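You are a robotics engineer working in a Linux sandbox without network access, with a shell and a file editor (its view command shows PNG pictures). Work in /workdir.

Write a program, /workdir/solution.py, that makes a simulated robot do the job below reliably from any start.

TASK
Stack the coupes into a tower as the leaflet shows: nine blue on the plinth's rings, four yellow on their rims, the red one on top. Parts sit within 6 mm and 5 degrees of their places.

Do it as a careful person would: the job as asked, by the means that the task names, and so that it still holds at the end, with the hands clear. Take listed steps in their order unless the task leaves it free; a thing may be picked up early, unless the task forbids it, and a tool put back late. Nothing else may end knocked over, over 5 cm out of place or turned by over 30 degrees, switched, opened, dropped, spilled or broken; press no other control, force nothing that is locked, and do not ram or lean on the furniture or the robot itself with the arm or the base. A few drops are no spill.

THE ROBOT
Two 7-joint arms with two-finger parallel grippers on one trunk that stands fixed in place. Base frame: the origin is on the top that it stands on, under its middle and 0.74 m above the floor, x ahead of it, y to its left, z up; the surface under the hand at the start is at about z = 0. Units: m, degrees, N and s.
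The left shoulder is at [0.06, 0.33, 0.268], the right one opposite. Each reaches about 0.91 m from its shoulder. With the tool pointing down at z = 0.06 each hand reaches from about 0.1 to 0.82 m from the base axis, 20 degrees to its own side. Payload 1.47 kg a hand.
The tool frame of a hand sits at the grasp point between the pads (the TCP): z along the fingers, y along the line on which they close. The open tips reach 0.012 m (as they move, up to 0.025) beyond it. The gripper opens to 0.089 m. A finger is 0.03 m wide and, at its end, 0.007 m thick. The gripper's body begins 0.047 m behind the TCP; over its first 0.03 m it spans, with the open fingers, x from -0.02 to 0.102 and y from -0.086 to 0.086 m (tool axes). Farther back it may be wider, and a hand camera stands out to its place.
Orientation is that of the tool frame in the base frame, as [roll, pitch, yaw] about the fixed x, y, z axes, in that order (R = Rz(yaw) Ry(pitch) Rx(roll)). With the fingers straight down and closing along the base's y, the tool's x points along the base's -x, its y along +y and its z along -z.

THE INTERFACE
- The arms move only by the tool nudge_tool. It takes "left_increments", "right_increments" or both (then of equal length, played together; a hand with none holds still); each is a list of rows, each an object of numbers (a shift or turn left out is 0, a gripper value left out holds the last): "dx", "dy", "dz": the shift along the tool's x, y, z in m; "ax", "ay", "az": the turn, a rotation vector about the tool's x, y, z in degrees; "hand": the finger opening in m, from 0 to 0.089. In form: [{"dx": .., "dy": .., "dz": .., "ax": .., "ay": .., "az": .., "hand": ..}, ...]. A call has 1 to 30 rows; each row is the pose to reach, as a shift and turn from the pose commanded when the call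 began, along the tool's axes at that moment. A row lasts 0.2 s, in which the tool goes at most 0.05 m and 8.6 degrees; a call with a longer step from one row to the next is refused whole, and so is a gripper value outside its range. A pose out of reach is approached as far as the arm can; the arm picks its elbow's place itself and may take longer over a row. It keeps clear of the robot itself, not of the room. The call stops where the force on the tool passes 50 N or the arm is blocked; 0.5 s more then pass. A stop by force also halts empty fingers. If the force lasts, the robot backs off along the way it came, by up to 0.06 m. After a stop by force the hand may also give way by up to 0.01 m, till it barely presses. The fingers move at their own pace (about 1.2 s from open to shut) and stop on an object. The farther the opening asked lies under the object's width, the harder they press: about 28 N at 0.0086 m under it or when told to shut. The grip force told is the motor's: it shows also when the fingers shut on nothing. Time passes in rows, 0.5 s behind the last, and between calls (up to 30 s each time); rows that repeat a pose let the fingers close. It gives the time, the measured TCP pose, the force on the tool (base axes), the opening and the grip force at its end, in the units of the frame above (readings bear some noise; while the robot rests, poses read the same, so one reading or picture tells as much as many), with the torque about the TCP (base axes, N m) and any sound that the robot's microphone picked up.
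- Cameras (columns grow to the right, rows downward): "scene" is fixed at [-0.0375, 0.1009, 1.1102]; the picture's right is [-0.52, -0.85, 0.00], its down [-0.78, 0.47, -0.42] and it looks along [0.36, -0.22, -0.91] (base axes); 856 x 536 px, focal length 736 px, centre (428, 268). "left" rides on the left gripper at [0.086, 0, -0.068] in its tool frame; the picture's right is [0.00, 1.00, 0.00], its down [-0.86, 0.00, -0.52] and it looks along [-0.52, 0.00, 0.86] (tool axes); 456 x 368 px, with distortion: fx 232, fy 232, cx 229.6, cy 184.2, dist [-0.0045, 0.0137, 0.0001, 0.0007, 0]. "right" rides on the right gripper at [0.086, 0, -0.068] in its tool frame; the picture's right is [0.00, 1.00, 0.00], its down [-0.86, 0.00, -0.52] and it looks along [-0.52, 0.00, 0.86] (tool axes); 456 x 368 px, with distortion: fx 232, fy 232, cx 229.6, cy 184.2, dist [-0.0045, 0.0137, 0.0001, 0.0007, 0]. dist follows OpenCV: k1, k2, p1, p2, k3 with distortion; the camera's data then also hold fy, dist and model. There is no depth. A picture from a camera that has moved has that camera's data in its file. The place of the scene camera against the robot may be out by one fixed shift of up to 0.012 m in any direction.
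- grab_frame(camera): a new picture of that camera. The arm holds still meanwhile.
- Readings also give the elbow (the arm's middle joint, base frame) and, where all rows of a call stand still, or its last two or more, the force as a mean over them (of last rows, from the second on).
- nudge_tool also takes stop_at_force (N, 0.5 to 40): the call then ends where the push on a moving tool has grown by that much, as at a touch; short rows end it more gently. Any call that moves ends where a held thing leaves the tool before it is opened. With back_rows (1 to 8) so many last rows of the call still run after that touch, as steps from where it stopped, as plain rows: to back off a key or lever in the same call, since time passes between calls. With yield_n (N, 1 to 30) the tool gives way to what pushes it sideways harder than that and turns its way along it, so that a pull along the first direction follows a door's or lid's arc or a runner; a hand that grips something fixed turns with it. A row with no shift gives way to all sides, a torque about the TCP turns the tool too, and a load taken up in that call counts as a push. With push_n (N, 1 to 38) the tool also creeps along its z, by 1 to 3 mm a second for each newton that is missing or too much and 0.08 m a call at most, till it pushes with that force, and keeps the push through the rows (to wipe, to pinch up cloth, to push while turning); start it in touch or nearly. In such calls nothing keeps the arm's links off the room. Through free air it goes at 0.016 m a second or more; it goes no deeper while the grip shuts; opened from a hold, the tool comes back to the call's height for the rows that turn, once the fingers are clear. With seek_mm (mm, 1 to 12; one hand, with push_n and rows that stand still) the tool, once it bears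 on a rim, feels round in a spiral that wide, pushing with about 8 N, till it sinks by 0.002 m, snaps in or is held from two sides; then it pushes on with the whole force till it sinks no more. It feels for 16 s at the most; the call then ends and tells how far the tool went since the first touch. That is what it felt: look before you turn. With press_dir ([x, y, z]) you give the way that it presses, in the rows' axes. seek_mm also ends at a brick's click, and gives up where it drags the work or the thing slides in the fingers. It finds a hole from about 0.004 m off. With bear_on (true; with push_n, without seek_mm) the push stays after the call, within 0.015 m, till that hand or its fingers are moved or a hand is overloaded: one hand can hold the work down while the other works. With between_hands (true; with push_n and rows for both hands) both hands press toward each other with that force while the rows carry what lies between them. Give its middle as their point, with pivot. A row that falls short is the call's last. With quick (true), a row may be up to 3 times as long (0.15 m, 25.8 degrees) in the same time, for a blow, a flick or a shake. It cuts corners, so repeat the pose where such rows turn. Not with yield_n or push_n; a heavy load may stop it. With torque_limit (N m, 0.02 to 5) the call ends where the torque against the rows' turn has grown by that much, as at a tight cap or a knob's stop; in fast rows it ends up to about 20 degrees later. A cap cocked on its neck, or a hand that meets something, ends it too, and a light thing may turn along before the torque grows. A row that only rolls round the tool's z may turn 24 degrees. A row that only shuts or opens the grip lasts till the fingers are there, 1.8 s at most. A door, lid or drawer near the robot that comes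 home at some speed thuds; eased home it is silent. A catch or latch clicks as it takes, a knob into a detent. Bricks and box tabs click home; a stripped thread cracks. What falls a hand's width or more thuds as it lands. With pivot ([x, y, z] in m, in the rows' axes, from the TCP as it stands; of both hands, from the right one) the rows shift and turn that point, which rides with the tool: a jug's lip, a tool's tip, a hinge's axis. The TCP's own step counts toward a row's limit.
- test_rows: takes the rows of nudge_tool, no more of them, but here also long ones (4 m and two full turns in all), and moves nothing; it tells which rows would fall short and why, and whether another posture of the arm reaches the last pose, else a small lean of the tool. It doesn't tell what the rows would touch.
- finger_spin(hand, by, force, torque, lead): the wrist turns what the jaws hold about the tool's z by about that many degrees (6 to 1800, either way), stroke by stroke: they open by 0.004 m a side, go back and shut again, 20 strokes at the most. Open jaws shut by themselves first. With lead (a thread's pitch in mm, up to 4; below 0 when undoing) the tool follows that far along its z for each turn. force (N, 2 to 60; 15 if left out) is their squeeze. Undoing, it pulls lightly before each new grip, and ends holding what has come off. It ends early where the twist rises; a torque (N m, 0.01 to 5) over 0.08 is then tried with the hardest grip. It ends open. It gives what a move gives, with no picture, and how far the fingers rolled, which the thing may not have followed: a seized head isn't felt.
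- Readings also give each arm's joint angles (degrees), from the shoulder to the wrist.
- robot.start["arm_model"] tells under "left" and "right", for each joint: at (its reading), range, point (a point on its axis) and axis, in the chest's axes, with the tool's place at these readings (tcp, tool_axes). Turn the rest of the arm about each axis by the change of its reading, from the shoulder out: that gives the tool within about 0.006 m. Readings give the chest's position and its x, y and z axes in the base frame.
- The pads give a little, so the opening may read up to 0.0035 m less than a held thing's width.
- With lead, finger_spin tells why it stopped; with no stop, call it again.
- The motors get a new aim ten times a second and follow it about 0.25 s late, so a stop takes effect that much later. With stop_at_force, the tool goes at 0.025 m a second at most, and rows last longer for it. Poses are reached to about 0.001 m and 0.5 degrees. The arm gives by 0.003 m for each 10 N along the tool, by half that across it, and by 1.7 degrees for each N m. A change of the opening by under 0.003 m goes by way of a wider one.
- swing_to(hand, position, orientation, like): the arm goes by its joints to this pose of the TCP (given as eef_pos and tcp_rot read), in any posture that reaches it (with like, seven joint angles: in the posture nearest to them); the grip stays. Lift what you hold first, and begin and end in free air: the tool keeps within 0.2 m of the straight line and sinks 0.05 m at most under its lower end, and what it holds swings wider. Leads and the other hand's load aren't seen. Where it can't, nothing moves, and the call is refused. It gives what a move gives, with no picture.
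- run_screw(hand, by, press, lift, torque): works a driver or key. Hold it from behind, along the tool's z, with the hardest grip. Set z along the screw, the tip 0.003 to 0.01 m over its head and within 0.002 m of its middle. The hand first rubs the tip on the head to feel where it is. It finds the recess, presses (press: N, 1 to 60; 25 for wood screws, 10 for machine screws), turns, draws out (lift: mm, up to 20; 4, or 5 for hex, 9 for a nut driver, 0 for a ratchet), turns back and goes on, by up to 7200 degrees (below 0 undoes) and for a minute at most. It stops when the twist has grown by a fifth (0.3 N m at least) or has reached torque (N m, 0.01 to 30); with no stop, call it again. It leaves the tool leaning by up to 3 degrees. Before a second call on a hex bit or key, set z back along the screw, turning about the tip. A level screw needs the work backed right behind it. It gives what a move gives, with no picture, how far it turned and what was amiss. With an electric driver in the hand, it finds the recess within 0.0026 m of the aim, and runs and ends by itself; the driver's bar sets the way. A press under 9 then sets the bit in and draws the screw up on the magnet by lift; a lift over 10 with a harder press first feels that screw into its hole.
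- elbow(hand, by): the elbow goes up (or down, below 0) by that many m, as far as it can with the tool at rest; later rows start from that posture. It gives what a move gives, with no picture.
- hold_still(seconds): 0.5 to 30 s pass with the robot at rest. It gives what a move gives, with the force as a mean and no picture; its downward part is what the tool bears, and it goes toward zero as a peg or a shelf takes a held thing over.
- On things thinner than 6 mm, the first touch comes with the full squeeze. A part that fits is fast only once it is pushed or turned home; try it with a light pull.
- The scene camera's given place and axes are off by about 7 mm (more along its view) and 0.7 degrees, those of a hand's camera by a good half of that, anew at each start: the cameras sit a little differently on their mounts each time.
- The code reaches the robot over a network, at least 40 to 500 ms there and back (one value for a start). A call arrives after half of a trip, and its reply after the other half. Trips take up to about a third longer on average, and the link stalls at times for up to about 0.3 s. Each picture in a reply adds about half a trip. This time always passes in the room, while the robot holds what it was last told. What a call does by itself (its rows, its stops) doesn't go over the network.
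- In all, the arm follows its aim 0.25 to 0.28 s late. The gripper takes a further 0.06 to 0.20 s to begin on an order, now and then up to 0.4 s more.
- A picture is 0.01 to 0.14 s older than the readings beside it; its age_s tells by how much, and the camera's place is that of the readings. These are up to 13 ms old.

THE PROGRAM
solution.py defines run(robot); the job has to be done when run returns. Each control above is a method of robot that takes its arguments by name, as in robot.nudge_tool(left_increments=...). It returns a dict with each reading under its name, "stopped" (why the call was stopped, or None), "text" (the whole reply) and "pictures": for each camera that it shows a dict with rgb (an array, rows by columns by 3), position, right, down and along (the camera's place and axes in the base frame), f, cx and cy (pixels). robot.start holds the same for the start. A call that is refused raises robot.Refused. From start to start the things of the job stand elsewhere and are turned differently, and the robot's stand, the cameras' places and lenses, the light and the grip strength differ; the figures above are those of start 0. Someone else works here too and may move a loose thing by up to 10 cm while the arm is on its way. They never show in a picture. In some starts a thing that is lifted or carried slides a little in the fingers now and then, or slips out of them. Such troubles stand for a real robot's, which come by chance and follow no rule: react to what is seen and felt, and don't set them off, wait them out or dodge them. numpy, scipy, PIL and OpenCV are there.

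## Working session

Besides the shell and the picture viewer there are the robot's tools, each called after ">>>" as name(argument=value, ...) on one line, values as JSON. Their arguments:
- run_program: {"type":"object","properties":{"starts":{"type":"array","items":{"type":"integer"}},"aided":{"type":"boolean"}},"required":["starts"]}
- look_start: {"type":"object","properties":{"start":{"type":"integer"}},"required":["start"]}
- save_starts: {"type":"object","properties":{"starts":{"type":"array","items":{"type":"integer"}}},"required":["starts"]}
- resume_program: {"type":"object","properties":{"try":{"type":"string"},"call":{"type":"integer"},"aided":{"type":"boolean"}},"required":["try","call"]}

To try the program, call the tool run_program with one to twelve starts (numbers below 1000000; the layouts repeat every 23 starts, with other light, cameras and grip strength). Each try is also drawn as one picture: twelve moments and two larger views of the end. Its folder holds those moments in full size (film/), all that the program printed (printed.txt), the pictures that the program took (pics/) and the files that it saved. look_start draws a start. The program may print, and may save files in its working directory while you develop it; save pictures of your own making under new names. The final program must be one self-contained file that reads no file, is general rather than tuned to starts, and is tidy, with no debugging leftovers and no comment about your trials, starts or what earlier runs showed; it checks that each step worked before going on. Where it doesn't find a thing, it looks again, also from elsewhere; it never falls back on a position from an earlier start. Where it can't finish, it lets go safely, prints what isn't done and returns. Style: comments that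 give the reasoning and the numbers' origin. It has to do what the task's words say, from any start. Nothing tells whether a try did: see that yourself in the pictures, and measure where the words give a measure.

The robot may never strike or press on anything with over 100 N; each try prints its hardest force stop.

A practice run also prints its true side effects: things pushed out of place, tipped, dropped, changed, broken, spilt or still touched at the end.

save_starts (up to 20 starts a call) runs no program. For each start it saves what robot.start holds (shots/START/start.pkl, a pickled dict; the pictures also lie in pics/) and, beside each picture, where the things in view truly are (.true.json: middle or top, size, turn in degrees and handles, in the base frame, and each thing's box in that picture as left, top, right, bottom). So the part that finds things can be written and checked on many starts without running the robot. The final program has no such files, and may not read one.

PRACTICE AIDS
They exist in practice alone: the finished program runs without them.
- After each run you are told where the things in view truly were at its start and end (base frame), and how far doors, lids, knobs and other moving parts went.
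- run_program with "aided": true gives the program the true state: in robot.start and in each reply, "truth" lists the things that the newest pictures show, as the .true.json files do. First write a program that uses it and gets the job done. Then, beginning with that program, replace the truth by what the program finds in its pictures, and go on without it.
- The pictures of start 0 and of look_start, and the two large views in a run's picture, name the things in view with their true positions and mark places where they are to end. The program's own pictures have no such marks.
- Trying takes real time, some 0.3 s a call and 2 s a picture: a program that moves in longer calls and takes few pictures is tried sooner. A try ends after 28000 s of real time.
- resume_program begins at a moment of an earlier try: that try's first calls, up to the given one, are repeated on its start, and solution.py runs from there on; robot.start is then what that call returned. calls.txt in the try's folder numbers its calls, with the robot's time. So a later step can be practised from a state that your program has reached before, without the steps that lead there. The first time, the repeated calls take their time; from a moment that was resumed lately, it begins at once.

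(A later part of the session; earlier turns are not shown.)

View /workdir/dev/m0.png

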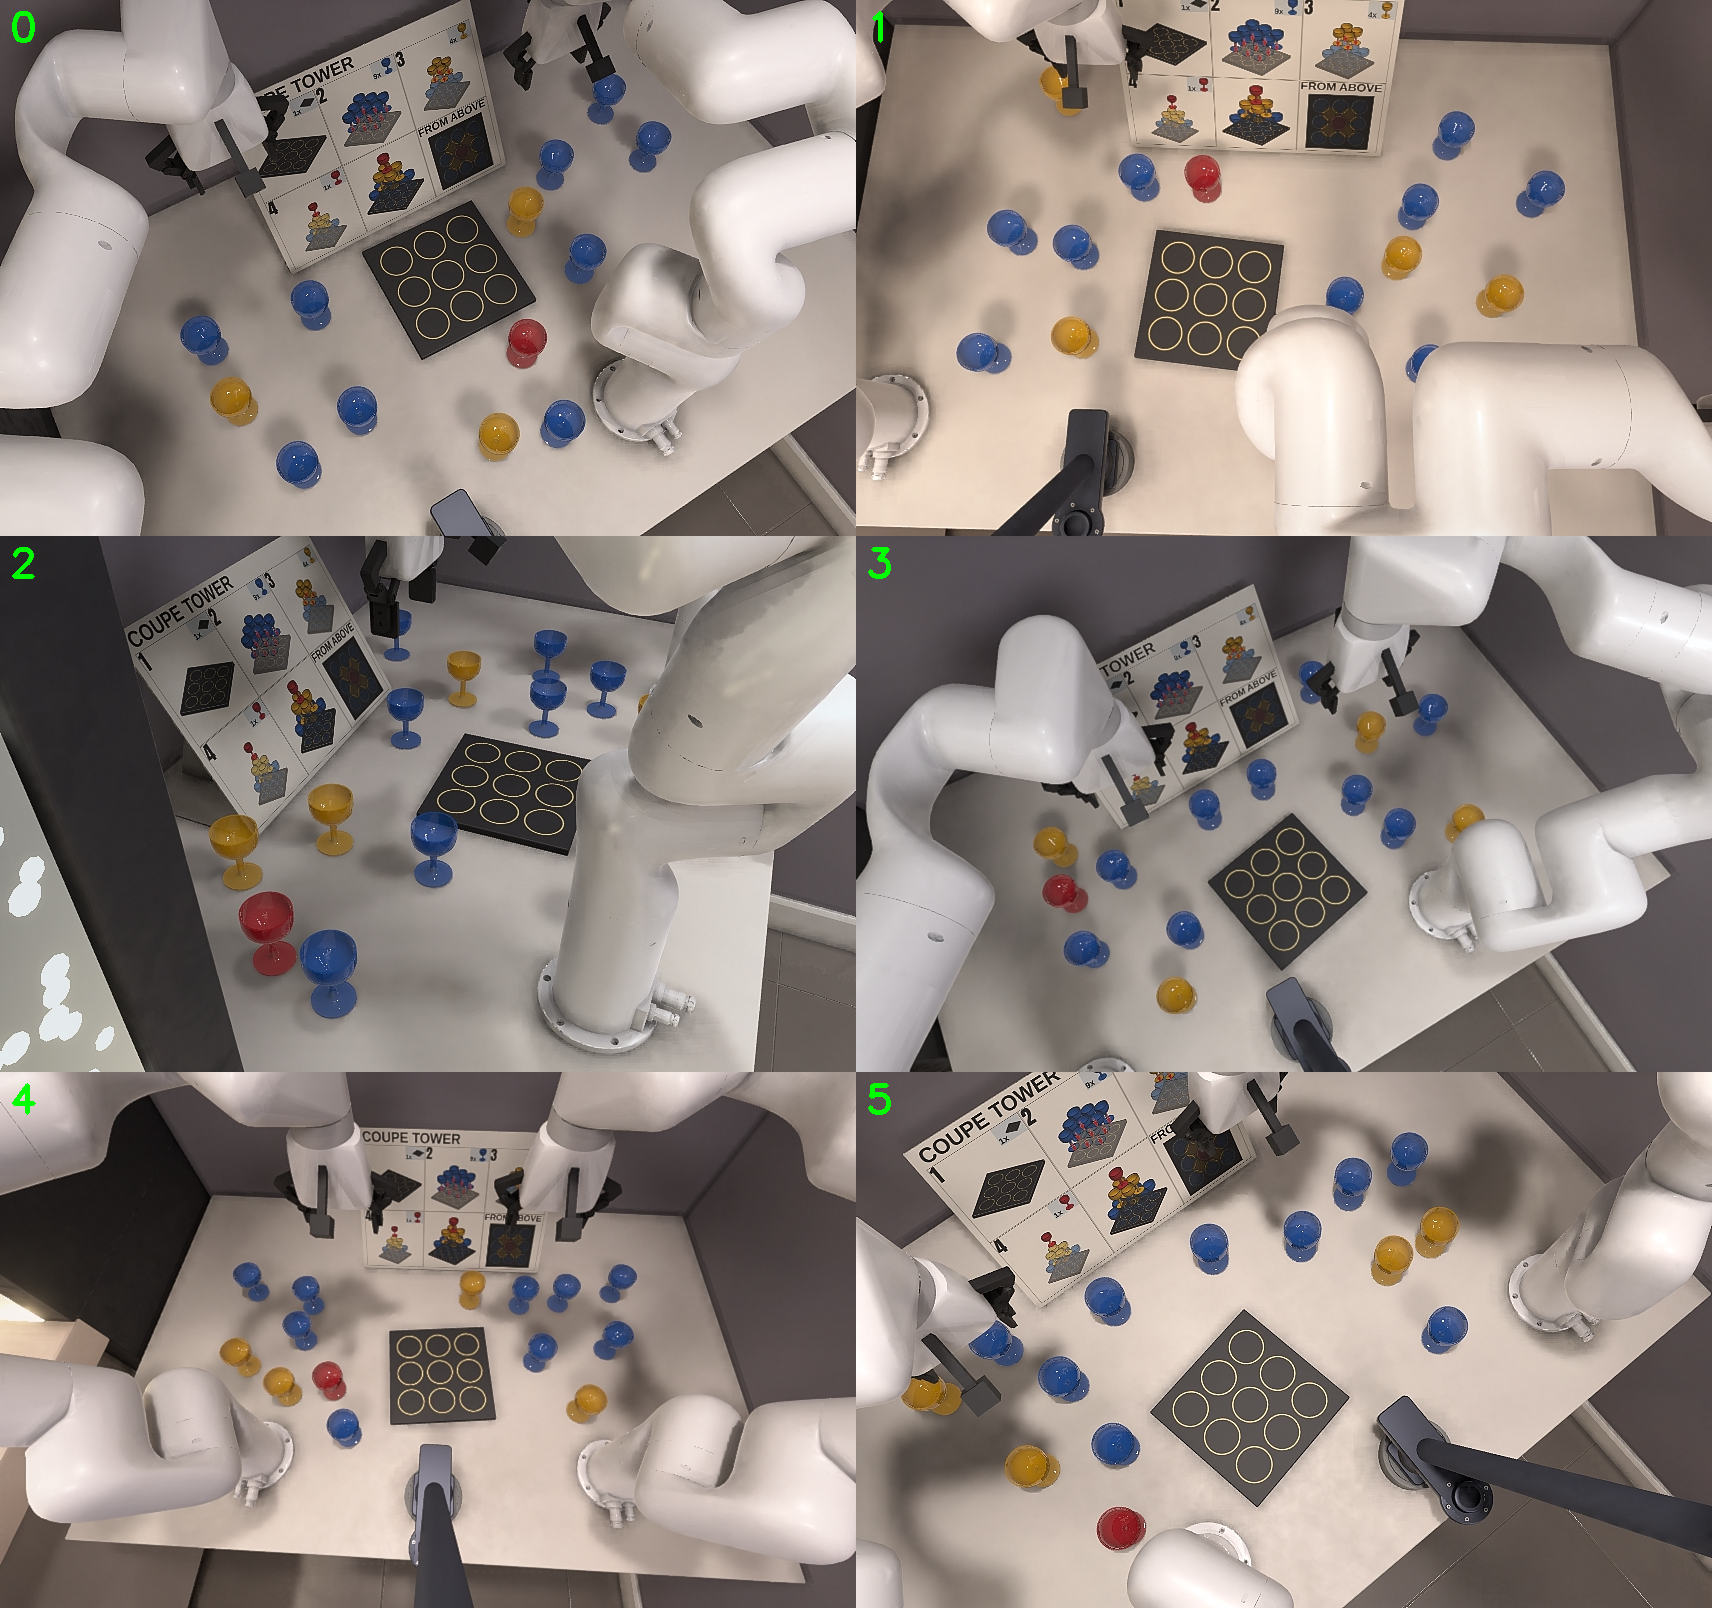

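View /workdir/dev/m1.png

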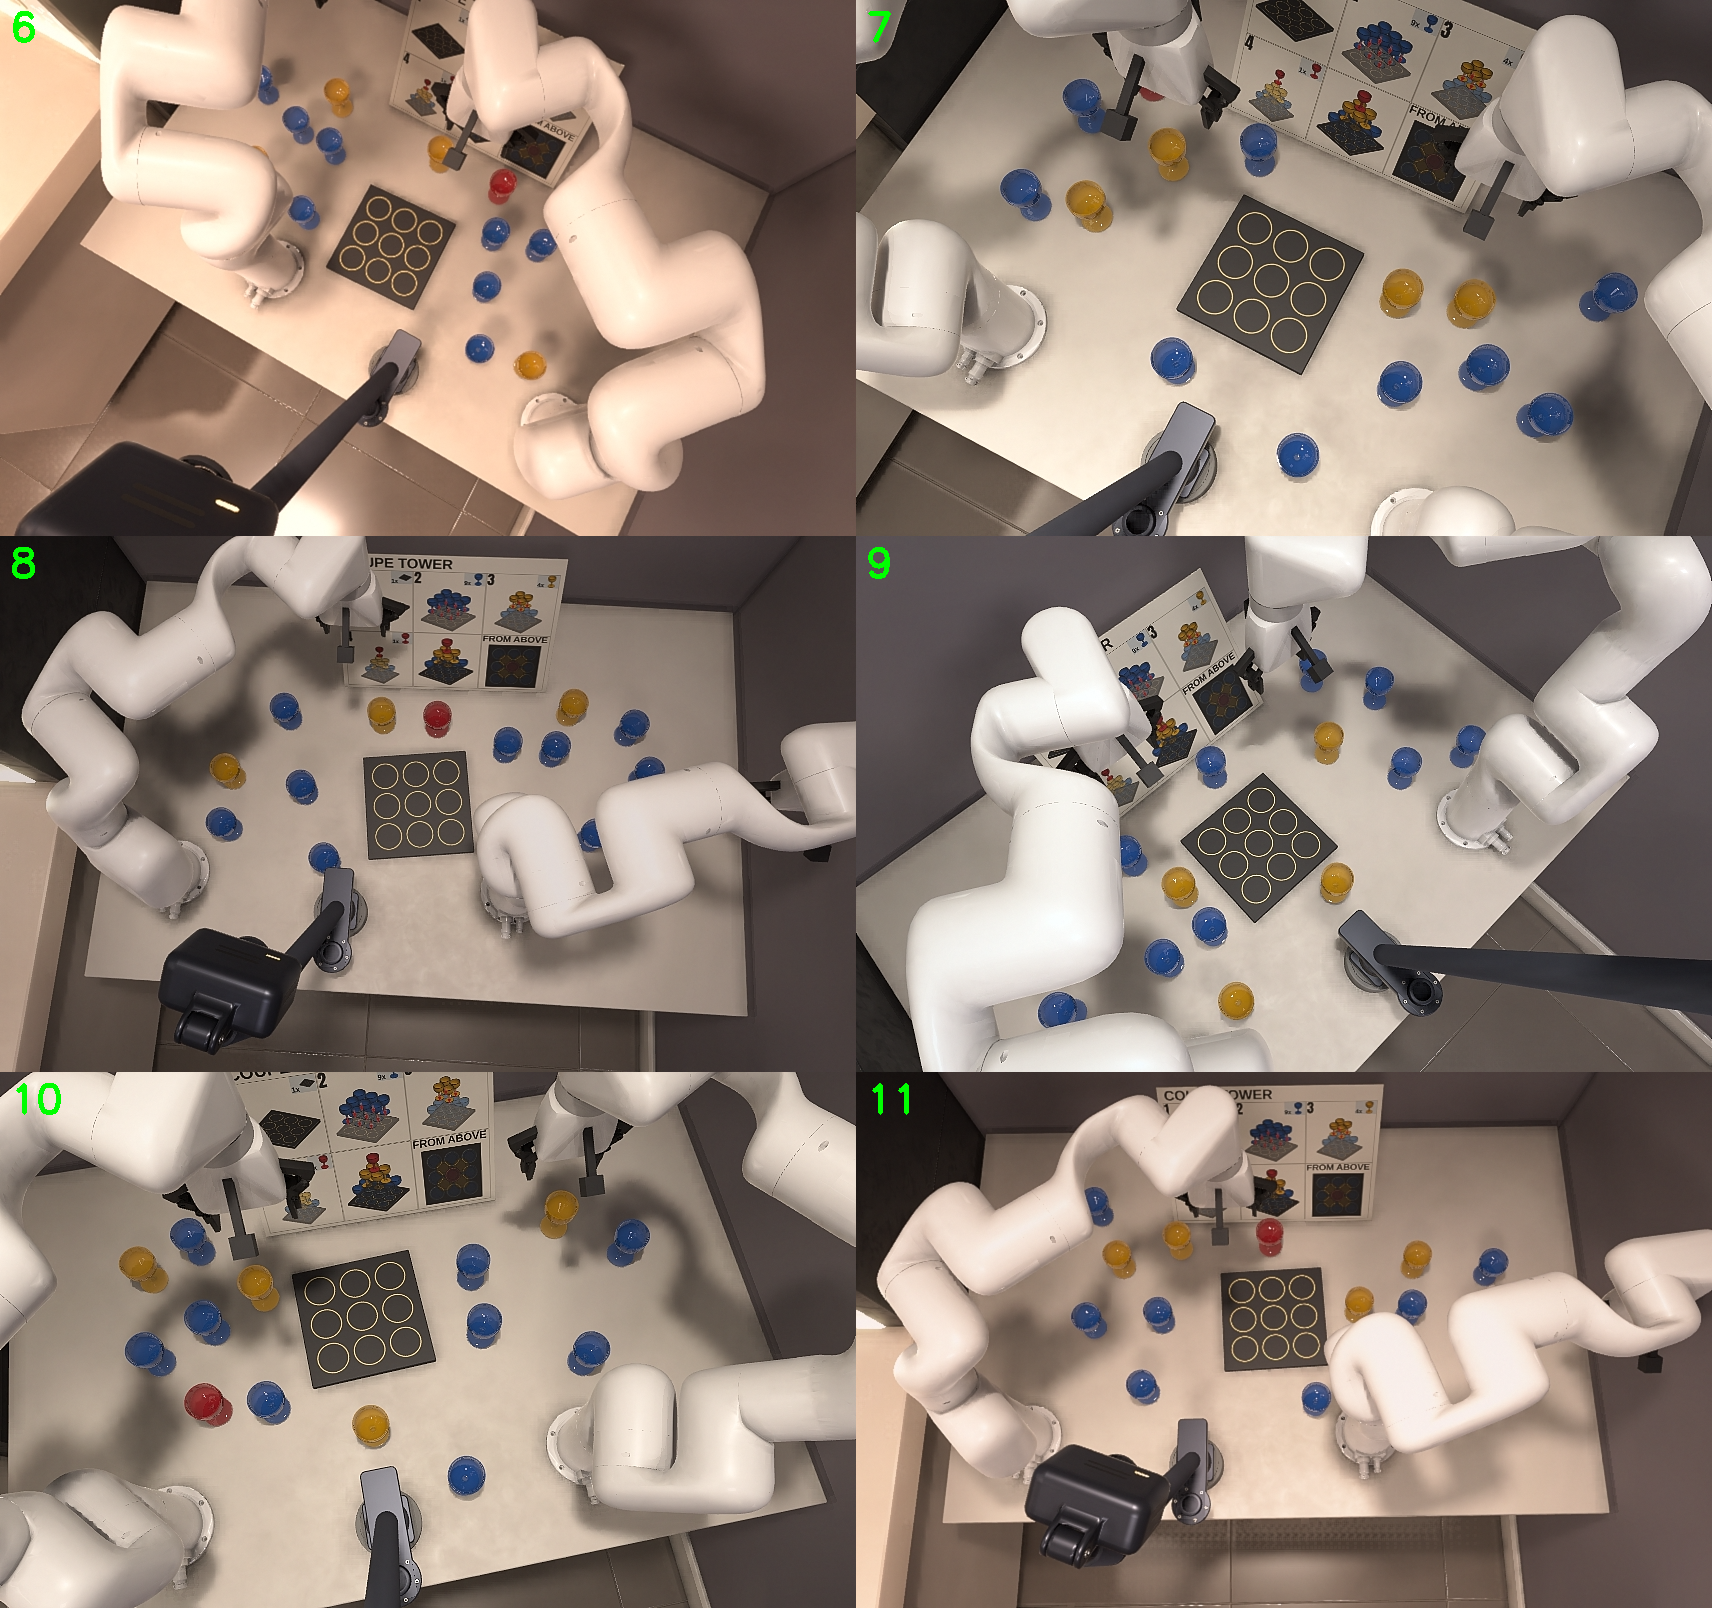

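```bash
cd /workdir; python3 -c "
import json,numpy as np,cv2
import matplotlib
" ; pip list 2>/dev/null | head -40; python3 - <<'E'
import json,numpy as np
for s in range(23):
    th={}
    for c in ('scene','left','right'):
        for t in json.load(open(f'/workdir/shots/{s}/pics/000_{c}.true.json'))['things']:
            th[(t['name'],tuple(t['centre']))]=t
    T=list(th.values())
    cs=np.array([t['centre'][:2] for t in T if 'coupe' in t['name']])
    d=np.linalg.norm(cs[:,None]-cs[None],axis=2)+np.eye(len(cs))*9
    pl=[t for t in T if 'plinth' in t['name']][0]
    lf=[t for t in T if 'leaflet' in t['name']]
    a=np.radians(pl['yaw']);R=np.array([[np.cos(a),-np.sin(a)],[np.sin(a),np.cos(a)]])
    q=np.abs((cs-pl['centre'][:2])@R)-0.105
    dp=np.linalg.norm(np.maximum(q,0),axis=1).min()
    print(s,len(cs),set(tuple(t['size']) for t in T if 'coupe' in t['name']),'pl',pl['centre'],pl['size'],pl['yaw'],'leaf',[(l['centre'],l['size'],l['yaw']) for l in lf],'mind %.3f dpl %.3f'%(d.min(),dp),'x %.2f %.2f y %.2f %.2f'%(cs[:,0].min(),cs[:,0].max(),cs[:,1].min(),cs[:,1].max()),[t['name'] for t in T if t['name'].split()[-1] not in('coupe','plinth','leaflet')])
E
```

```text
0 13 {(0.056, 0.056, 0.078)} pl [0.379, -0.195, 0.006] [0.21, 0.21, 0.012] -2.0 leaf [([0.608, -0.188, 0.133], [0.42, 0.193, 0.265], -90.0)] mind 0.096 dpl 0.053 x 0.08 0.52 y -0.61 0.19 []
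1 14 {(0.056, 0.056, 0.078)} pl [0.254, -0.153, 0.006] [0.21, 0.21, 0.012] 84.0 leaf [([0.609, -0.217, 0.133], [0.42, 0.193, 0.265], -91.0)] mind 0.090 dpl 0.080 x 0.15 0.59 y -0.68 0.18 []
2 12 {(0.056, 0.056, 0.078)} pl [0.255, 0.024, 0.006] [0.21, 0.21, 0.012] -177.0 leaf [([0.625, 0.051, 0.133], [0.42, 0.193, 0.265], -90.0)] mind 0.089 dpl 0.071 x 0.10 0.58 y -0.32 0.44 []
3 14 {(0.056, 0.056, 0.078)} pl [0.223, -0.096, 0.006] [0.21, 0.21, 0.012] -78.0 leaf [([0.593, -0.07, 0.133], [0.42, 0.193, 0.265], -84.0)] mind 0.093 dpl 0.079 x 0.14 0.57 y -0.52 0.26 []
4 14 {(0.056, 0.056, 0.078)} pl [0.246, -0.003, 0.006] [0.21, 0.21, 0.012] -84.0 leaf [([0.614, -0.018, 0.133], [0.42, 0.193, 0.265], -89.0)] mind 0.090 dpl 0.076 x 0.11 0.47 y -0.40 0.43 []
5 14 {(0.056, 0.056, 0.078)} pl [0.205, 0.142, 0.006] [0.21, 0.21, 0.012] -169.0 leaf [([0.617, 0.096, 0.133], [0.42, 0.193, 0.265], -90.0)] mind 0.083 dpl 0.064 x 0.11 0.50 y -0.28 0.49 []
6 13 {(0.056, 0.056, 0.078)} pl [0.225, 0.137, 0.006] [0.21, 0.21, 0.012] 3.0 leaf [([0.609, 0.1, 0.133], [0.42, 0.193, 0.265], -90.0)] mind 0.088 dpl 0.085 x 0.12 0.46 y -0.29 0.57 []
7 14 {(0.056, 0.056, 0.078)} pl [0.296, 0.007, 0.006] [0.21, 0.21, 0.012] -92.0 leaf [([0.624, -0.004, 0.133], [0.42, 0.193, 0.265], -90.0)] mind 0.093 dpl 0.063 x 0.08 0.51 y -0.45 0.39 []
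8 14 {(0.056, 0.056, 0.078)} pl [0.224, -0.134, 0.006] [0.21, 0.21, 0.012] -83.0 leaf [([0.569, -0.173, 0.133], [0.42, 0.193, 0.265], -88.0)] mind 0.095 dpl 0.058 x 0.10 0.43 y -0.58 0.24 []
9 14 {(0.056, 0.056, 0.078)} pl [0.295, 0.0, 0.006] [0.21, 0.21, 0.012] -90.0 leaf [([0.614, -0.005, 0.133], [0.42, 0.193, 0.265], -89.0)] mind 0.089 dpl 0.053 x 0.11 0.49 y -0.42 0.43 []
10 14 {(0.056, 0.056, 0.078)} pl [0.345, -0.013, 0.006] [0.21, 0.21, 0.012] 92.0 leaf [([0.623, -0.08, 0.133], [0.42, 0.193, 0.265], -91.0)] mind 0.094 dpl 0.052 x 0.04 0.52 y -0.48 0.33 []
11 14 {(0.056, 0.056, 0.078)} pl [0.296, -0.149, 0.006] [0.21, 0.21, 0.012] -87.0 leaf [([0.609, -0.15, 0.133], [0.42, 0.193, 0.265], -90.0)] mind 0.103 dpl 0.058 x 0.12 0.53 y -0.59 0.22 []
12 13 {(0.056, 0.056, 0.078)} pl [0.295, -0.2, 0.006] [0.21, 0.21, 0.012] -90.0 leaf [([0.619, -0.19, 0.133], [0.42, 0.193, 0.265], -92.0)] mind 0.096 dpl 0.050 x 0.16 0.53 y -0.48 0.16 []
13 13 {(0.056, 0.056, 0.078)} pl [0.233, -0.078, 0.006] [0.21, 0.21, 0.012] -177.0 leaf [([0.554, -0.016, 0.133], [0.42, 0.193, 0.265], -93.0)] mind 0.089 dpl 0.095 x 0.01 0.49 y -0.50 0.42 []
14 14 {(0.056, 0.056, 0.078)} pl [0.338, -0.103, 0.006] [0.21, 0.21, 0.012] -77.0 leaf [([0.619, -0.087, 0.133], [0.42, 0.193, 0.265], -89.0)] mind 0.104 dpl 0.070 x 0.09 0.51 y -0.54 0.34 []
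15 14 {(0.056, 0.056, 0.078)} pl [0.294, -0.018, 0.006] [0.21, 0.21, 0.012] -90.0 leaf [([0.625, 0.058, 0.133], [0.42, 0.193, 0.265], -90.0)] mind 0.095 dpl 0.050 x 0.03 0.48 y -0.43 0.44 []
16 13 {(0.056, 0.056, 0.078)} pl [0.298, -0.021, 0.006] [0.21, 0.21, 0.012] -1.0 leaf [([0.614, -0.035, 0.133], [0.42, 0.193, 0.265], -91.0)] mind 0.102 dpl 0.062 x 0.08 0.53 y -0.38 0.34 []
17 14 {(0.056, 0.056, 0.078)} pl [0.383, -0.004, 0.006] [0.21, 0.21, 0.012] 90.0 leaf [([0.615, 0.007, 0.133], [0.42, 0.193, 0.265], -91.0)] mind 0.092 dpl 0.076 x 0.09 0.45 y -0.32 0.37 []
18 14 {(0.056, 0.056, 0.078)} pl [0.371, 0.088, 0.006] [0.21, 0.21, 0.012] 83.0 leaf [([0.612, 0.114, 0.133], [0.42, 0.193, 0.265], -93.0)] mind 0.094 dpl 0.105 x 0.07 0.52 y -0.38 0.46 []
19 13 {(0.056, 0.056, 0.078)} pl [0.219, 0.028, 0.006] [0.21, 0.21, 0.012] -94.0 leaf [([0.621, -0.154, 0.133], [0.42, 0.193, 0.265], -90.0)] mind 0.100 dpl 0.081 x 0.14 0.51 y -0.52 0.34 []
20 13 {(0.056, 0.056, 0.078)} pl [0.201, 0.059, 0.006] [0.21, 0.21, 0.012] -104.0 leaf [([0.607, 0.095, 0.133], [0.42, 0.193, 0.265], -91.0)] mind 0.091 dpl 0.073 x 0.13 0.55 y -0.28 0.48 []
21 14 {(0.056, 0.056, 0.078)} pl [0.245, -0.15, 0.006] [0.21, 0.21, 0.012] -90.0 leaf [([0.575, -0.175, 0.133], [0.42, 0.193, 0.265], -90.0)] mind 0.084 dpl 0.059 x 0.06 0.43 y -0.59 0.28 []
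22 14 {(0.056, 0.056, 0.078)} pl [0.261, -0.004, 0.006] [0.21, 0.21, 0.012] 178.0 leaf [([0.603, 0.041, 0.133], [0.42, 0.193, 0.265], -92.0)] mind 0.087 dpl 0.064 x 0.10 0.53 y -0.41 0.42 []Traceback (most recent call last):
  File "<string>", line 3, in <module>
    import matplotlib
ModuleNotFoundError: No module named 'matplotlib'
```

```bash
cd /workdir; python3 - <<'E'
import cv2,numpy as np,pickle
def g(s,c): return pickle.load(open(f'shots/{s}/start.pkl','rb'))['pictures'][c]['rgb'][:,:,::-1]
a=cv2.resize(g(2,'scene')[250:500,190:470],None,fx=3,fy=3,interpolation=cv2.INTER_CUBIC)
b=cv2.resize(g(0,'scene')[10:260,240:520],None,fx=3,fy=3,interpolation=cv2.INTER_CUBIC)
cv2.imwrite('dev/z.png',np.hstack([a,b]))
E
```

```text
(no output)
```

View /workdir/dev/z.png

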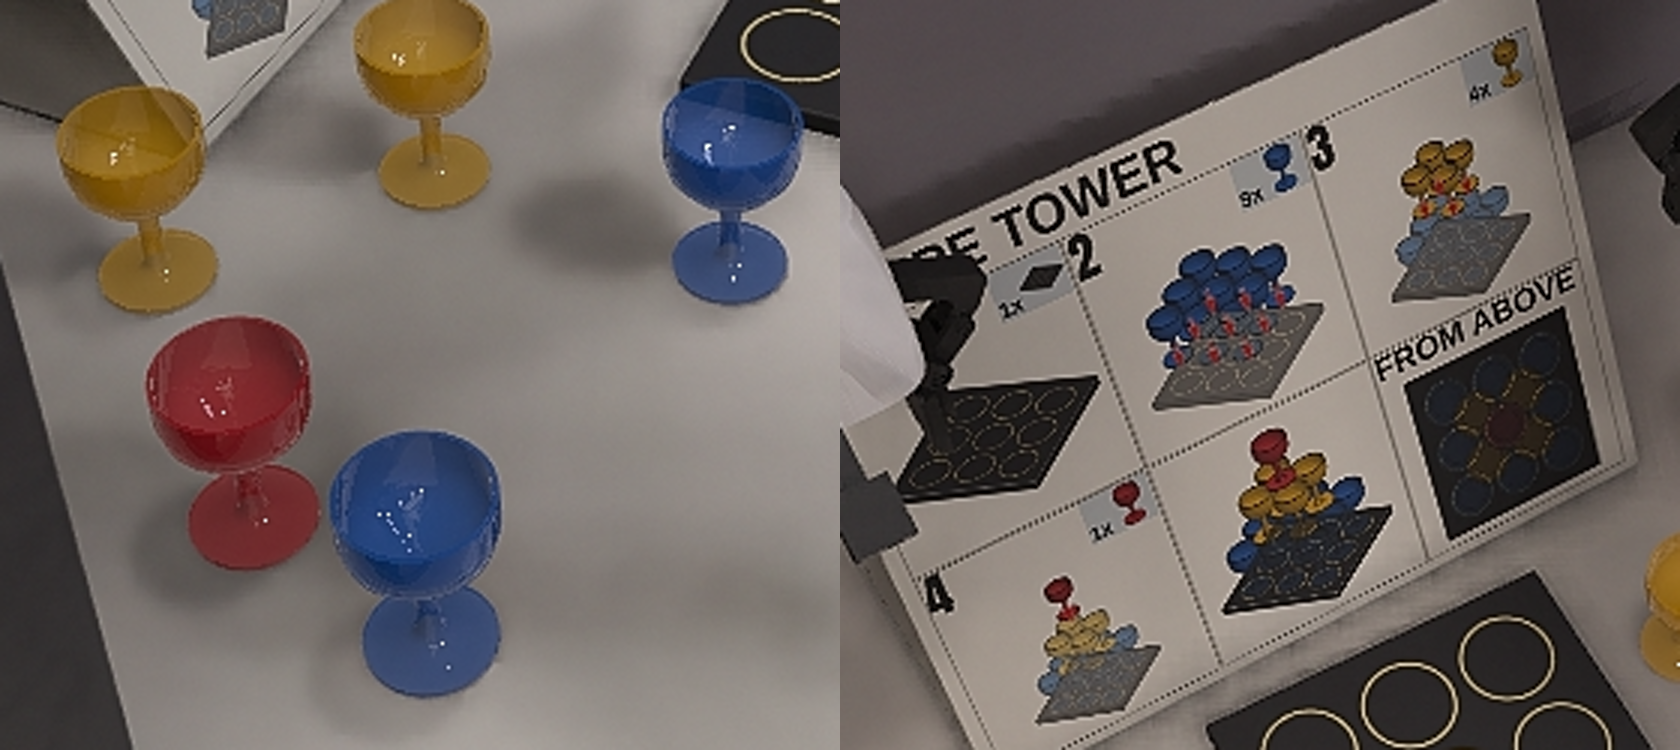

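```bash
cd /workdir; cat > solution.py <<'E'
import numpy as np, pickle
from scipy.spatial.transform import Rotation as Rot
LOG=[]
def down(yaw, pitch=0):
    # yaw 0: tool x along base -x
    return Rot.from_euler('z',yaw,degrees=True)*Rot.from_euler('y',-pitch,degrees=True)*Rot.from_matrix(np.diag([-1.,1,-1]))
def run(robot):
    st={'r':robot.start}
    def rec(r,tag):
        LOG.append((tag,r)); st['r']=r
        print(tag,{k:v for k,v in r.items() if k not in('pictures','text','truth','arm_model')}, list(r.get('pictures',{})))
    def move(h,p,R,hand=None,hold=0,tag='',**kw):
        r=st['r']; p0=np.array(r[h+'_eef_pos']); R0=Rot.from_euler('xyz',r[h+'_tcp_rot'],degrees=True)
        d=R0.inv().apply(np.array(p)-p0); a=(R0.inv()*R).as_rotvec(degrees=True)
        n=int(max(np.ceil(np.linalg.norm(d)/kw.pop('step',0.03)),np.ceil(np.linalg.norm(a)/8),1))
        rows=[]
        for i in list(range(1,n+1))+[n]*hold:
            row=dict(zip(('dx','dy','dz','ax','ay','az'),map(float,list(d*i/n)+list(a*i/n))))
            if hand is not None: row['hand']=hand
            rows.append(row)
        rec(robot.nudge_tool(**{h+'_increments':rows},**kw),tag)
    def grab(c,tag):
        r=robot.grab_frame(camera=c); LOG.append((tag,r)); print(tag,list(r.keys()),r['text'])
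    try:
        print(robot.start['truth'])
        print([m for m in dir(robot) if not m.startswith('_')])
        move('right',[0.45,-0.43,0.3],down(0),tag='r up')
        print(st['r']['text'])
        move('right',[0.42,-0.2,0.22],down(0),tag='plinth')
        grab('right','plinth0')
        move('right',[0.42,-0.2,0.10],down(0),tag='plinth low')
        grab('right','plinth1')
        move('right',[0.42,-0.2,0.3],down(0),tag='up')
        move('right',[0.42,-0.2,0.3],down(0,25),tag='leaf')
        grab('right','leaf')
        move('right',[0.40,-0.45,0.3],down(0),tag='back')
        print(robot.test_rows(left_increments=[{'dx':0.27,'dz':0.1},{'dx':0.27,'dz':0.6},{'dx':0.27,'az':170}]))
        move('left',[0.247,0.039,0.2],down(0),tag='above')
        grab('left','above')
        move('left',[0.247,0.039,0.12],down(0),tag='above2')
        grab('left','above2')
        move('left',[0.247,0.039,0.08],down(0),tag='at',step=0.01)
        grab('left','at')
        for g in (0.075,0.064,0.058,0.055,0.052,0.049,0.045):
            move('left',[0.247,0.039,0.08],down(0),hand=g,hold=3,tag='g%.3f'%g)
        grab('left','held')
        move('left',[0.247,0.039,0.18],down(0),tag='lift',hold=3)
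        grab('left','lifted'); grab('scene','lifted')
        rec(robot.hold_still(seconds=1),'still')
        move('left',[0.247,0.039,0.086],down(0),tag='lower')
        move('left',[0.247,0.039,0.075],down(0),tag='touch',stop_at_force=2,step=0.001)
        print(st['r']['text'])
        move('left',st['r']['left_eef_pos'],down(0),hand=0.07,hold=2,tag='open')
        grab('left','open')
        move('left',[0.247,0.039,0.2],down(0),tag='up')
        move('left',[0.247,0.039,0.2],down(0),hand=0.0,tag='shut')
        grab('left','shut')
        move('left',[0.247,0.039,0.2],down(0),hand=0.056,tag='56')
        grab('left','56')
    finally:
        pickle.dump(LOG,open('log.pkl','wb'))
E
```

```text
(no output)
```

>>> run_program(starts=[0], aided=true)

```text
start 0: the program ran to its end; ended at 41 s after 37 calls; force stops 0; side effects: none; picture: runs/004_start0/film.png
truly, at the start (base frame, m): slate plinth middle [0.379, -0.195, 0.006], turned -2.0 degrees; blue coupe middle [0.221, 0.147, 0.039], turned -99.0 degrees; blue coupe middle [0.279, -0.388, 0.039], turned -149.0 degrees; blue coupe middle [0.519, -0.61, 0.039], turned 161.0 degrees; blue coupe middle [0.247, 0.039, 0.039], turned 114.0 degrees; blue coupe middle [0.451, -0.449, 0.039], turned -106.0 degrees; blue coupe middle [0.461, 0.186, 0.039], turned 1.0 degrees; blue coupe middle [0.397, -0.612, 0.039], turned 76.0 degrees; blue coupe middle [0.43, 0.021, 0.039], turned -46.0 degrees; blue coupe middle [0.08, -0.202, 0.039], turned 173.0 degrees; yellow coupe middle [0.112, -0.112, 0.039], turned -83.0 degrees; yellow coupe middle [0.351, 0.187, 0.039], turned -130.0 degrees; yellow coupe middle [0.4, -0.354, 0.039], turned -172.0 degrees; red coupe middle [0.209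, -0.226, 0.039], turned -87.0 degrees; leaflet middle [0.608, -0.188, 0.133], turned -90.0 degrees
truly, at the end (base frame, m): slate plinth middle [0.379, -0.195, 0.006], turned -2.0 degrees; blue coupe middle [0.221, 0.147, 0.039], turned -99.0 degrees; blue coupe middle [0.279, -0.388, 0.039], turned -149.0 degrees; blue coupe middle [0.519, -0.61, 0.039], turned 161.0 degrees; blue coupe middle [0.247, 0.039, 0.039], turned 114.0 degrees; blue coupe middle [0.451, -0.449, 0.039], turned -106.0 degrees; blue coupe middle [0.461, 0.186, 0.039], turned 1.0 degrees; blue coupe middle [0.397, -0.612, 0.039], turned 76.0 degrees; blue coupe middle [0.43, 0.021, 0.039], turned -46.0 degrees; blue coupe middle [0.08, -0.202, 0.039], turned 173.0 degrees; yellow coupe middle [0.112, -0.112, 0.039], turned -83.0 degrees; yellow coupe middle [0.351, 0.187, 0.039], turned -130.0 degrees; yellow coupe middle [0.4, -0.354, 0.039], turned -172.0 degrees; red coupe middle [0.209, -0.226, 0.039], turned -87.0 degrees; leaflet middle [0.608, -0.188, 0.133], turned -90.0 degrees
r_gap': 0.0695, 'left_grip_force': 0.0, 'left_joint angles': [21.2, -26.9, 32.9, 143.2, 16.4, 60.8, -137.0], 'left_elbow': [-0.0389, 0.3368, 0.5501], 'right_eef_pos': [0.4002, -0.4511, 0.3003], 'right_tcp_rot': [-180.0, -0.2, 180.0], 'right_wrist_force': [0.4, -0.4, 0.0], 'right_wrist_torque': [0.02, 0.01, -0.01], 'right_finger_gap': 0.0886, 'right_grip_force': 0.1, 'right_joint angles': [-67.1, -30.4, 37.8, 126.7, 18.3, 78.9, 143.0], 'right_elbow': [0.0469, -0.2128, 0.5398], "left joints allow a turn about the tool's z of": [40.0, -290.0], 'chest position': [-0.0001, 0.0, 0.2679], 'chest axes': [[1.0, 0.0, 0.0], [0.0, 1.0, 0.0], [0.0, 0.0, 1.0]]} []
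shut {'stopped': None, 't': 39.7, 'left_eef_pos': [0.2458, 0.0387, 0.1988], 'left_tcp_rot': [179.8, -0.4, -179.9], 'left_wrist_force': [-1.0, 0.3, 0.6], 'left_wrist_torque': [0.03, 0.01, -0.03], 'left_finger_gap': 0.0, 'left_grip_force': 15.3, 'left_joint angles': [21.3, -26.5, 33.2, 143.1, 16.4, 60.9, -136.5], 'left_elbow': [-0.0341, 0.336, 0.5483], 'right_eef_pos': [0.4002, -0.4511, 0.3003], 'right_tcp_rot': [-179.9, -0.1, 180.0], 'right_wrist_force': [0.1, 0.0, 0.4], 'right_wrist_torque': [0.01, -0.02, 0.0], 'right_finger_gap': 0.0886, 'right_grip_force': 0.0, 'right_joint angles': [-67.1, -30.4, 37.8, 126.7, 18.3, 78.9, 143.0], 'right_elbow': [0.0469, -0.2128, 0.5398], "left joints allow a turn about the tool's z of": [50.0, -290.0], 'chest position': [-0.0001, 0.0, 0.2679], 'chest axes': [[1.0, 0.0, 0.0], [0.0, 1.0, 0.0], [0.0, 0.0, 1.0]]} []
shut ['stopped', 'text', 'taken', 'truth', 'pictures'] taken
56 {'stopped': None, 't': 41.1, 'left_eef_pos': [0.2476, 0.0395, 0.1998], 'left_tcp_rot': [-179.9, 0.1, -179.9], 'left_wrist_force': [0.2, 0.0, -0.1], 'left_wrist_torque': [-0.02, 0.01, -0.04], 'left_finger_gap': 0.0556, 'left_grip_force': 0.0, 'left_joint angles': [21.3, -26.9, 33.0, 143.4, 16.4, 60.5, -136.7], 'left_elbow': [-0.0387, 0.337, 0.549], 'right_eef_pos': [0.4002, -0.4511, 0.3003], 'right_tcp_rot': [-179.9, -0.1, 180.0], 'right_wrist_force': [0.3, -0.7, 0.6], 'right_wrist_torque': [0.0, -0.03, 0.01], 'right_finger_gap': 0.0886, 'right_grip_force': 0.1, 'right_joint angles': [-67.1, -30.4, 37.8, 126.7, 18.3, 78.9, 143.0], 'right_elbow': [0.0469, -0.2128, 0.5398], "left joints allow a turn about the tool's z of": [50.0, -290.0], 'chest position': [-0.0001, 0.0, 0.2679], 'chest axes': [[1.0, 0.0, 0.0], [0.0, 1.0, 0.0], [0.0, 0.0, 1.0]]} []
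56 ['stopped', 'text', 'taken', 'truth', 'pictures'] taken
```

```bash
cd /workdir; ls runs/004_start0 runs/004_start0/pics; cat runs/004_start0/calls.txt | cut -c1-200 | head -12; python3 - <<'E'
import pickle,glob
L=pickle.load(open(glob.glob('runs/004_start0/**/log.pkl',recursive=True)[0],'rb'))
for tag,r in L:
    if 't' in r:
        h='left' if L.index((tag,r))>8 else 'right'
        print(tag,r['t'],r['stopped'],r[h+'_eef_pos'],r[h+'_tcp_rot'],r[h+'_wrist_force'],r[h+'_finger_gap'],r[h+'_grip_force'],r[h+'_joint angles'])
E
grep -v "^[a-zA-Z0-9. ]* {'stopped" runs/004_start0/printed.txt | cut -c1-900 | sed -n 2,70p
```

```text
runs/004_start0:
calls.txt
film
film.png
log.pkl
pics
printed.txt
solution.py

runs/004_start0/pics:
000_left.json
000_left.png
000_right.json
000_right.png
000_scene.json
000_scene.png
003_right.json
003_right.png
006_right.json
006_right.png
009_right.json
009_right.png
014_left.json
014_left.png
016_left.json
016_left.png
019_left.json
019_left.png
028_left.json
028_left.png
031_left.json
031_left.png
032_scene.json
032_scene.png
038_left.json
038_left.png
041_left.json
041_left.png
044_left.json
044_left.png
1 1.5 s nudge_tool
2 3.9 s nudge_tool
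3 4.0 s grab_frame
4 5.4 s nudge_tool
5 5.4 s grab_frame
6 7.5 s nudge_tool
7 8.8 s nudge_tool
8 8.9 s grab_frame
9 11.6 s nudge_tool
10 11.6 s test_rows
11 14.6 s nudge_tool
12 14.6 s grab_frame
r up 1.5 None [0.4499, -0.4298, 0.3006] [180.0, 0.0, 180.0] [0.2, 0.6, -0.5] 0.0886 0.1 [-55.3, -18.8, 35.4, 120.2, 11.1, 75.6, 155.9]
plinth 3.9 None [0.4205, -0.1995, 0.2193] [-179.8, -0.1, 179.9] [0.2, -0.1, 0.0] 0.0886 0.0 [-53.3, -39.1, 62.0, 132.5, 35.6, 72.2, 170.0]
plinth low 5.4 None [0.4192, -0.2001, 0.0999] [-180.0, -0.2, 180.0] [-0.1, 0.2, 0.1] 0.0886 0.1 [-64.9, -36.8, 83.7, 141.8, 47.3, 54.1, 164.7]
up 7.5 None [0.4194, -0.2013, 0.3003] [179.9, 0.4, 179.9] [0.5, 0.0, 0.2] 0.0886 0.0 [-57.6, -44.6, 55.7, 121.9, 35.7, 87.3, 167.0]
leaf 8.8 None [0.4201, -0.1996, 0.3004] [179.8, 25.0, -179.8] [0.2, 1.2, 0.7] 0.0886 0.1 [-43.3, -63.4, 48.1, 142.0, 49.3, 67.0, 162.2]
back 11.6 None [0.4001, -0.4513, 0.3002] [-180.0, -0.1, 180.0] [0.8, -0.1, 0.1] 0.0886 0.1 [-67.1, -30.4, 37.7, 126.7, 18.3, 78.9, 142.9]
above 14.6 None [0.2468, 0.0406, 0.1993] [180.0, 0.1, -180.0] [0.9, 0.0, -0.4] 0.0887 0.1 [20.8, -27.3, 33.5, 143.6, 16.8, 60.7, -137.1]
above2 15.8 None [0.2465, 0.0383, 0.1203] [179.9, -0.1, -180.0] [-0.5, -0.4, 0.0] 0.0887 0.1 [18.2, -17.7, 39.8, 150.4, 16.1, 44.7, -135.0]
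at 17.5 None [0.248, 0.038, 0.0804] [180.0, -0.1, -180.0] [0.6, 0.7, 0.6] 0.0887 0.1 [16.3, -10.1, 42.4, 152.8, 11.9, 35.3, -131.6]
g0.075 19.0 None [0.2469, 0.0387, 0.0805] [180.0, 0.0, -180.0] [0.5, 0.5, 0.4] 0.0745 0.0 [16.4, -10.3, 42.3, 153.0, 12.1, 35.3, -131.7]
g0.064 20.8 None [0.2469, 0.0387, 0.0797] [180.0, 0.0, -180.0] [0.3, 0.3, 0.1] 0.064 0.1 [16.4, -10.1, 42.4, 153.1, 11.9, 35.0, -131.5]
g0.058 22.4 None [0.2466, 0.04, 0.0793] [180.0, 0.0, -180.0] [-0.6, -0.9, -0.7] 0.0575 0.0 [16.5, -10.4, 42.2, 153.3, 12.2, 35.0, -131.8]
g0.055 23.8 None [0.247, 0.0385, 0.0803] [180.0, 0.0, -180.0] [0.1, 0.4, 0.0] 0.0554 1.9 [16.5, -10.3, 42.3, 153.0, 12.1, 35.3, -131.7]
g0.052 25.4 None [0.2475, 0.0394, 0.0805] [180.0, 0.0, -180.0] [-0.6, -1.2, 1.0] 0.0554 10.0 [16.5, -10.4, 42.1, 153.1, 12.2, 35.3, -131.9]
g0.049 26.9 None [0.2466, 0.0383, 0.0806] [-179.9, 0.0, -180.0] [0.8, 0.1, 2.9] 0.0554 16.4 [16.6, -10.4, 42.2, 153.1, 12.2, 35.2, -131.7]
g0.045 28.3 None [0.2471, 0.0383, 0.0806] [-179.9, 0.0, 179.9] [-0.6, -0.4, 5.1] 0.0554 26.9 [16.6, -10.4, 42.2, 153.1, 12.2, 35.2, -131.8]
lift 30.4 None [0.2465, 0.0397, 0.1782] [-179.9, 0.0, -180.0] [-0.6, 0.3, -0.1] 0.0554 26.7 [19.3, -25.8, 36.1, 145.7, 17.8, 56.8, -137.5]
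still 32.1 None [0.2465, 0.0397, 0.1781] [-179.9, 0.0, -180.0] [0.1, -0.3, 0.5] 0.0554 27.1 [19.3, -25.8, 36.1, 145.7, 17.8, 56.8, -137.5]
lower 33.5 None [0.2474, 0.0398, 0.0863] [-179.9, 0.1, -180.0] [-0.2, -0.6, -0.3] 0.0554 26.2 [16.9, -11.8, 41.8, 153.0, 13.2, 36.4, -132.7]
touch 35.8 stopped in row 8 (left hand): the force on the tool changed by as much as was asked; the commanded pose now lies on the row's line, as far along as the tool got [0.2471, 0.0391, 0.0805] [-179.9, 0.0, -180.0] [0.3, 0.8, 0.8] 0.0554 27.1 [16.5, -10.5, 42.2, 153.2, 12.3, 35.2, -131.9]
open 36.9 None [0.247, 0.039, 0.0805] [179.7, 0.3, -180.0] [-1.0, 0.0, 0.1] 0.0695 0.0 [16.3, -10.4, 42.6, 153.0, 11.4, 35.4, -131.0]
up 38.4 None [0.2489, 0.0397, 0.2013] [-179.9, 0.1, 180.0] [-0.2, -0.7, -0.4] 0.0695 0.0 [21.2, -26.9, 32.9, 143.2, 16.4, 60.8, -137.0]
shut 39.7 None [0.2458, 0.0387, 0.1988] [179.8, -0.4, -179.9] [-1.0, 0.3, 0.6] 0.0 15.3 [21.3, -26.5, 33.2, 143.1, 16.4, 60.9, -136.5]
56 41.1 None [0.2476, 0.0395, 0.1998] [-179.9, 0.1, -179.9] [0.2, 0.0, -0.1] 0.0556 0.0 [21.3, -26.9, 33.0, 143.4, 16.4, 60.5, -136.7]
['Refused', 'start']
t: 1.5
left_eef_pos: [0.5174, 0.0407, 0.3383]
left_tcp_rot: [180.0, 0.0, -180.0]
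left_wrist_force: [-0.2, 0.9, 1.3]
left_wrist_torque: [-0.01, -0.02, 0.0]
left_finger_gap: 0.0887
left_grip_force: 0.0
left_joint angles: [9.0, 14.3, 27.9, 82.7, -6.7, 84.6, -143.2]
left_elbow: [0.1698, 0.2851, 0.5397]
right_eef_pos: [0.4499, -0.4298, 0.3006]
right_tcp_rot: [180.0, 0.0, 180.0]
right_wrist_force: [0.2, 0.6, -0.5]
right_wrist_torque: [-0.01, -0.01, 0.0]
right_finger_gap: 0.0886
right_grip_force: 0.1
right_joint angles: [-55.3, -18.8, 35.4, 120.2, 11.1, 75.6, 155.9]
right_elbow: [0.0553, -0.2682, 0.5602]
right joints allow a turn about the tool's z of: [20.0, -340.0]
chest position: [-0.0001, 0.0, 0.2679]
chest axes: [[1.0, 0.0, 0.0], [0.0, 1.0, 0.0], [0.0, 0.0, 1.0]]
plinth0 ['stopped', 'text', 'taken', 'truth', 'pictures'] taken
plinth1 ['stopped', 'text', 'taken', 'truth', 'pictures'] taken
leaf ['stopped', 'text', 'taken', 'truth', 'pictures'] taken
{'stopped': None, 'text': 'every row is in reach', 'every row is in reach': '', 'truth': [{'name': 'slate plinth', 'centre': [0.379, -0.195, 0.006], 'size': [0.21, 0.21, 0.012], 'yaw': -2.0, 'tilt': 0, 'foot_top_z': [0.0, 0.012]}, {'name': 'blue coupe', 'centre': [0.221, 0.147, 0.039], 'size': [0.056, 0.056, 0.078], 'yaw': -99.0, 'tilt': 0, 'foot_top_z': [0.0, 0.078]}, {'name': 'blue coupe', 'centre': [0.279, -0.388, 0.039], 'size': [0.056, 0.056, 0.078], 'yaw': -149.0, 'tilt': 0, 'foot_top_z': [0.0, 0.078]}, {'name': 'blue coupe', 'centre': [0.519, -0.61, 0.039], 'size': [0.056, 0.056, 0.078], 'yaw': 161.0, 'tilt': 0, 'foot_top_z': [0.0, 0.078]}, {'name': 'blue coupe', 'centre': [0.247, 0.039, 0.039], 'size': [0.056, 0.056, 0.078], 'yaw': 114.0, 'tilt': 0, 'foot_top_z': [0.0, 0.078]}, {'name': 'blue coupe', 'centre': [0.451, -0.449, 0.039], 'size': [0.056, 0.056, 0.078], 'yaw': -106.0, 
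above ['stopped', 'text', 'taken', 'truth', 'pictures'] taken
above2 ['stopped', 'text', 'taken', 'truth', 'pictures'] taken
at ['stopped', 'text', 'taken', 'truth', 'pictures'] taken
held ['stopped', 'text', 'taken', 'truth', 'pictures'] taken
lifted ['stopped', 'text', 'taken', 'truth', 'pictures'] taken
lifted ['stopped', 'text', 'taken', 'truth', 'pictures'] taken
t: 35.8
left_eef_pos: [0.2471, 0.0391, 0.0805]
left_tcp_rot: [-179.9, 0.0, -180.0]
left_wrist_force: [0.3, 0.8, 0.8]
left_wrist_torque: [-0.02, 0.02, 0.04]
left_finger_gap: 0.0554
left_grip_force: 27.1
left_joint angles: [16.5, -10.5, 42.2, 153.2, 12.3, 35.2, -131.9]
left_elbow: [0.0356, 0.3004, 0.5629]
right_eef_pos: [0.4002, -0.4511, 0.3003]
right_tcp_rot: [-179.9, -0.1, 180.0]
right_wrist_force: [-0.2, 0.1, -0.2]
right_wrist_torque: [-0.03, 0.02, -0.04]
right_finger_gap: 0.0886
right_grip_force: 0.1
right_joint angles: [-67.1, -30.4, 37.8, 126.7, 18.3, 78.9, 143.0]
right_elbow: [0.0469, -0.2128, 0.5398]
left joints allow a turn about the tool's z of: [50.0, -340.0]
chest position: [-0.0001, 0.0, 0.2679]
chest axes: [[1.0, 0.0, 0.0], [0.0, 1.0, 0.0], [0.0, 0.0, 1.0]]
stopped in row 8 (left hand): the force on the tool changed by as much as was asked; the commanded pose now lies on the row's line, as far along as the tool got
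open ['stopped', 'text', 'taken', 'truth', 'pictures'] taken
shut ['stopped', 'text', 'taken', 'truth', 'pictures'] taken
56 ['stopped', 'text', 'taken', 'truth', 'pictures'] taken
```

```bash
cd /workdir; python3 - <<'E'
import pickle,glob,cv2,numpy as np
L=pickle.load(open('runs/004_start0/log.pkl','rb'))
ims=[]
for tag,r in L:
    for c,p in r.get('pictures',{}).items():
        if c!='scene':
            im=p['rgb'][:,:,::-1].copy(); cv2.putText(im,tag,(5,20),0,.7,(0,255,0),2); ims.append(im); print(tag,p['position'],p['along'],p['age_s'])
while len(ims)%4: ims.append(ims[0]*0)
cv2.imwrite('dev/z.png',np.vstack([np.hstack(ims[i:i+4]) for i in range(0,len(ims),4)]))
E
```

```text
plinth0 [ 0.334  -0.1994  0.2868] [ 0.5174 -0.0013 -0.8558] 0.122
plinth1 [ 0.3325 -0.1997  0.1677] [ 5.156e-01  5.000e-04 -8.568e-01] 0.138
leaf [ 0.3131 -0.2001  0.3246] [ 0.8307  0.0056 -0.5567] 0.136
above [0.1594 0.0412 0.2667] [ 5.184e-01  7.000e-04 -8.551e-01] 0.133
above2 [0.1594 0.0387 0.1879] [ 0.5171  0.0018 -0.8559] 0.116
at [0.1603 0.0386 0.1481] [ 0.5172  0.0013 -0.8559] 0.123
held [0.1598 0.0393 0.1482] [ 0.5177 -0.0013 -0.8555] 0.124
lifted [0.1592 0.0403 0.2457] [ 0.5183 -0.0009 -0.8552] 0.132
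open [0.1594 0.0392 0.1475] [ 0.5223  0.0058 -0.8528] 0.131
shut [0.159  0.039  0.2667] [ 0.5119  0.0049 -0.859 ] 0.117
56 [0.16   0.0398 0.267 ] [ 5.192e-01  2.000e-04 -8.546e-01] 0.14
```

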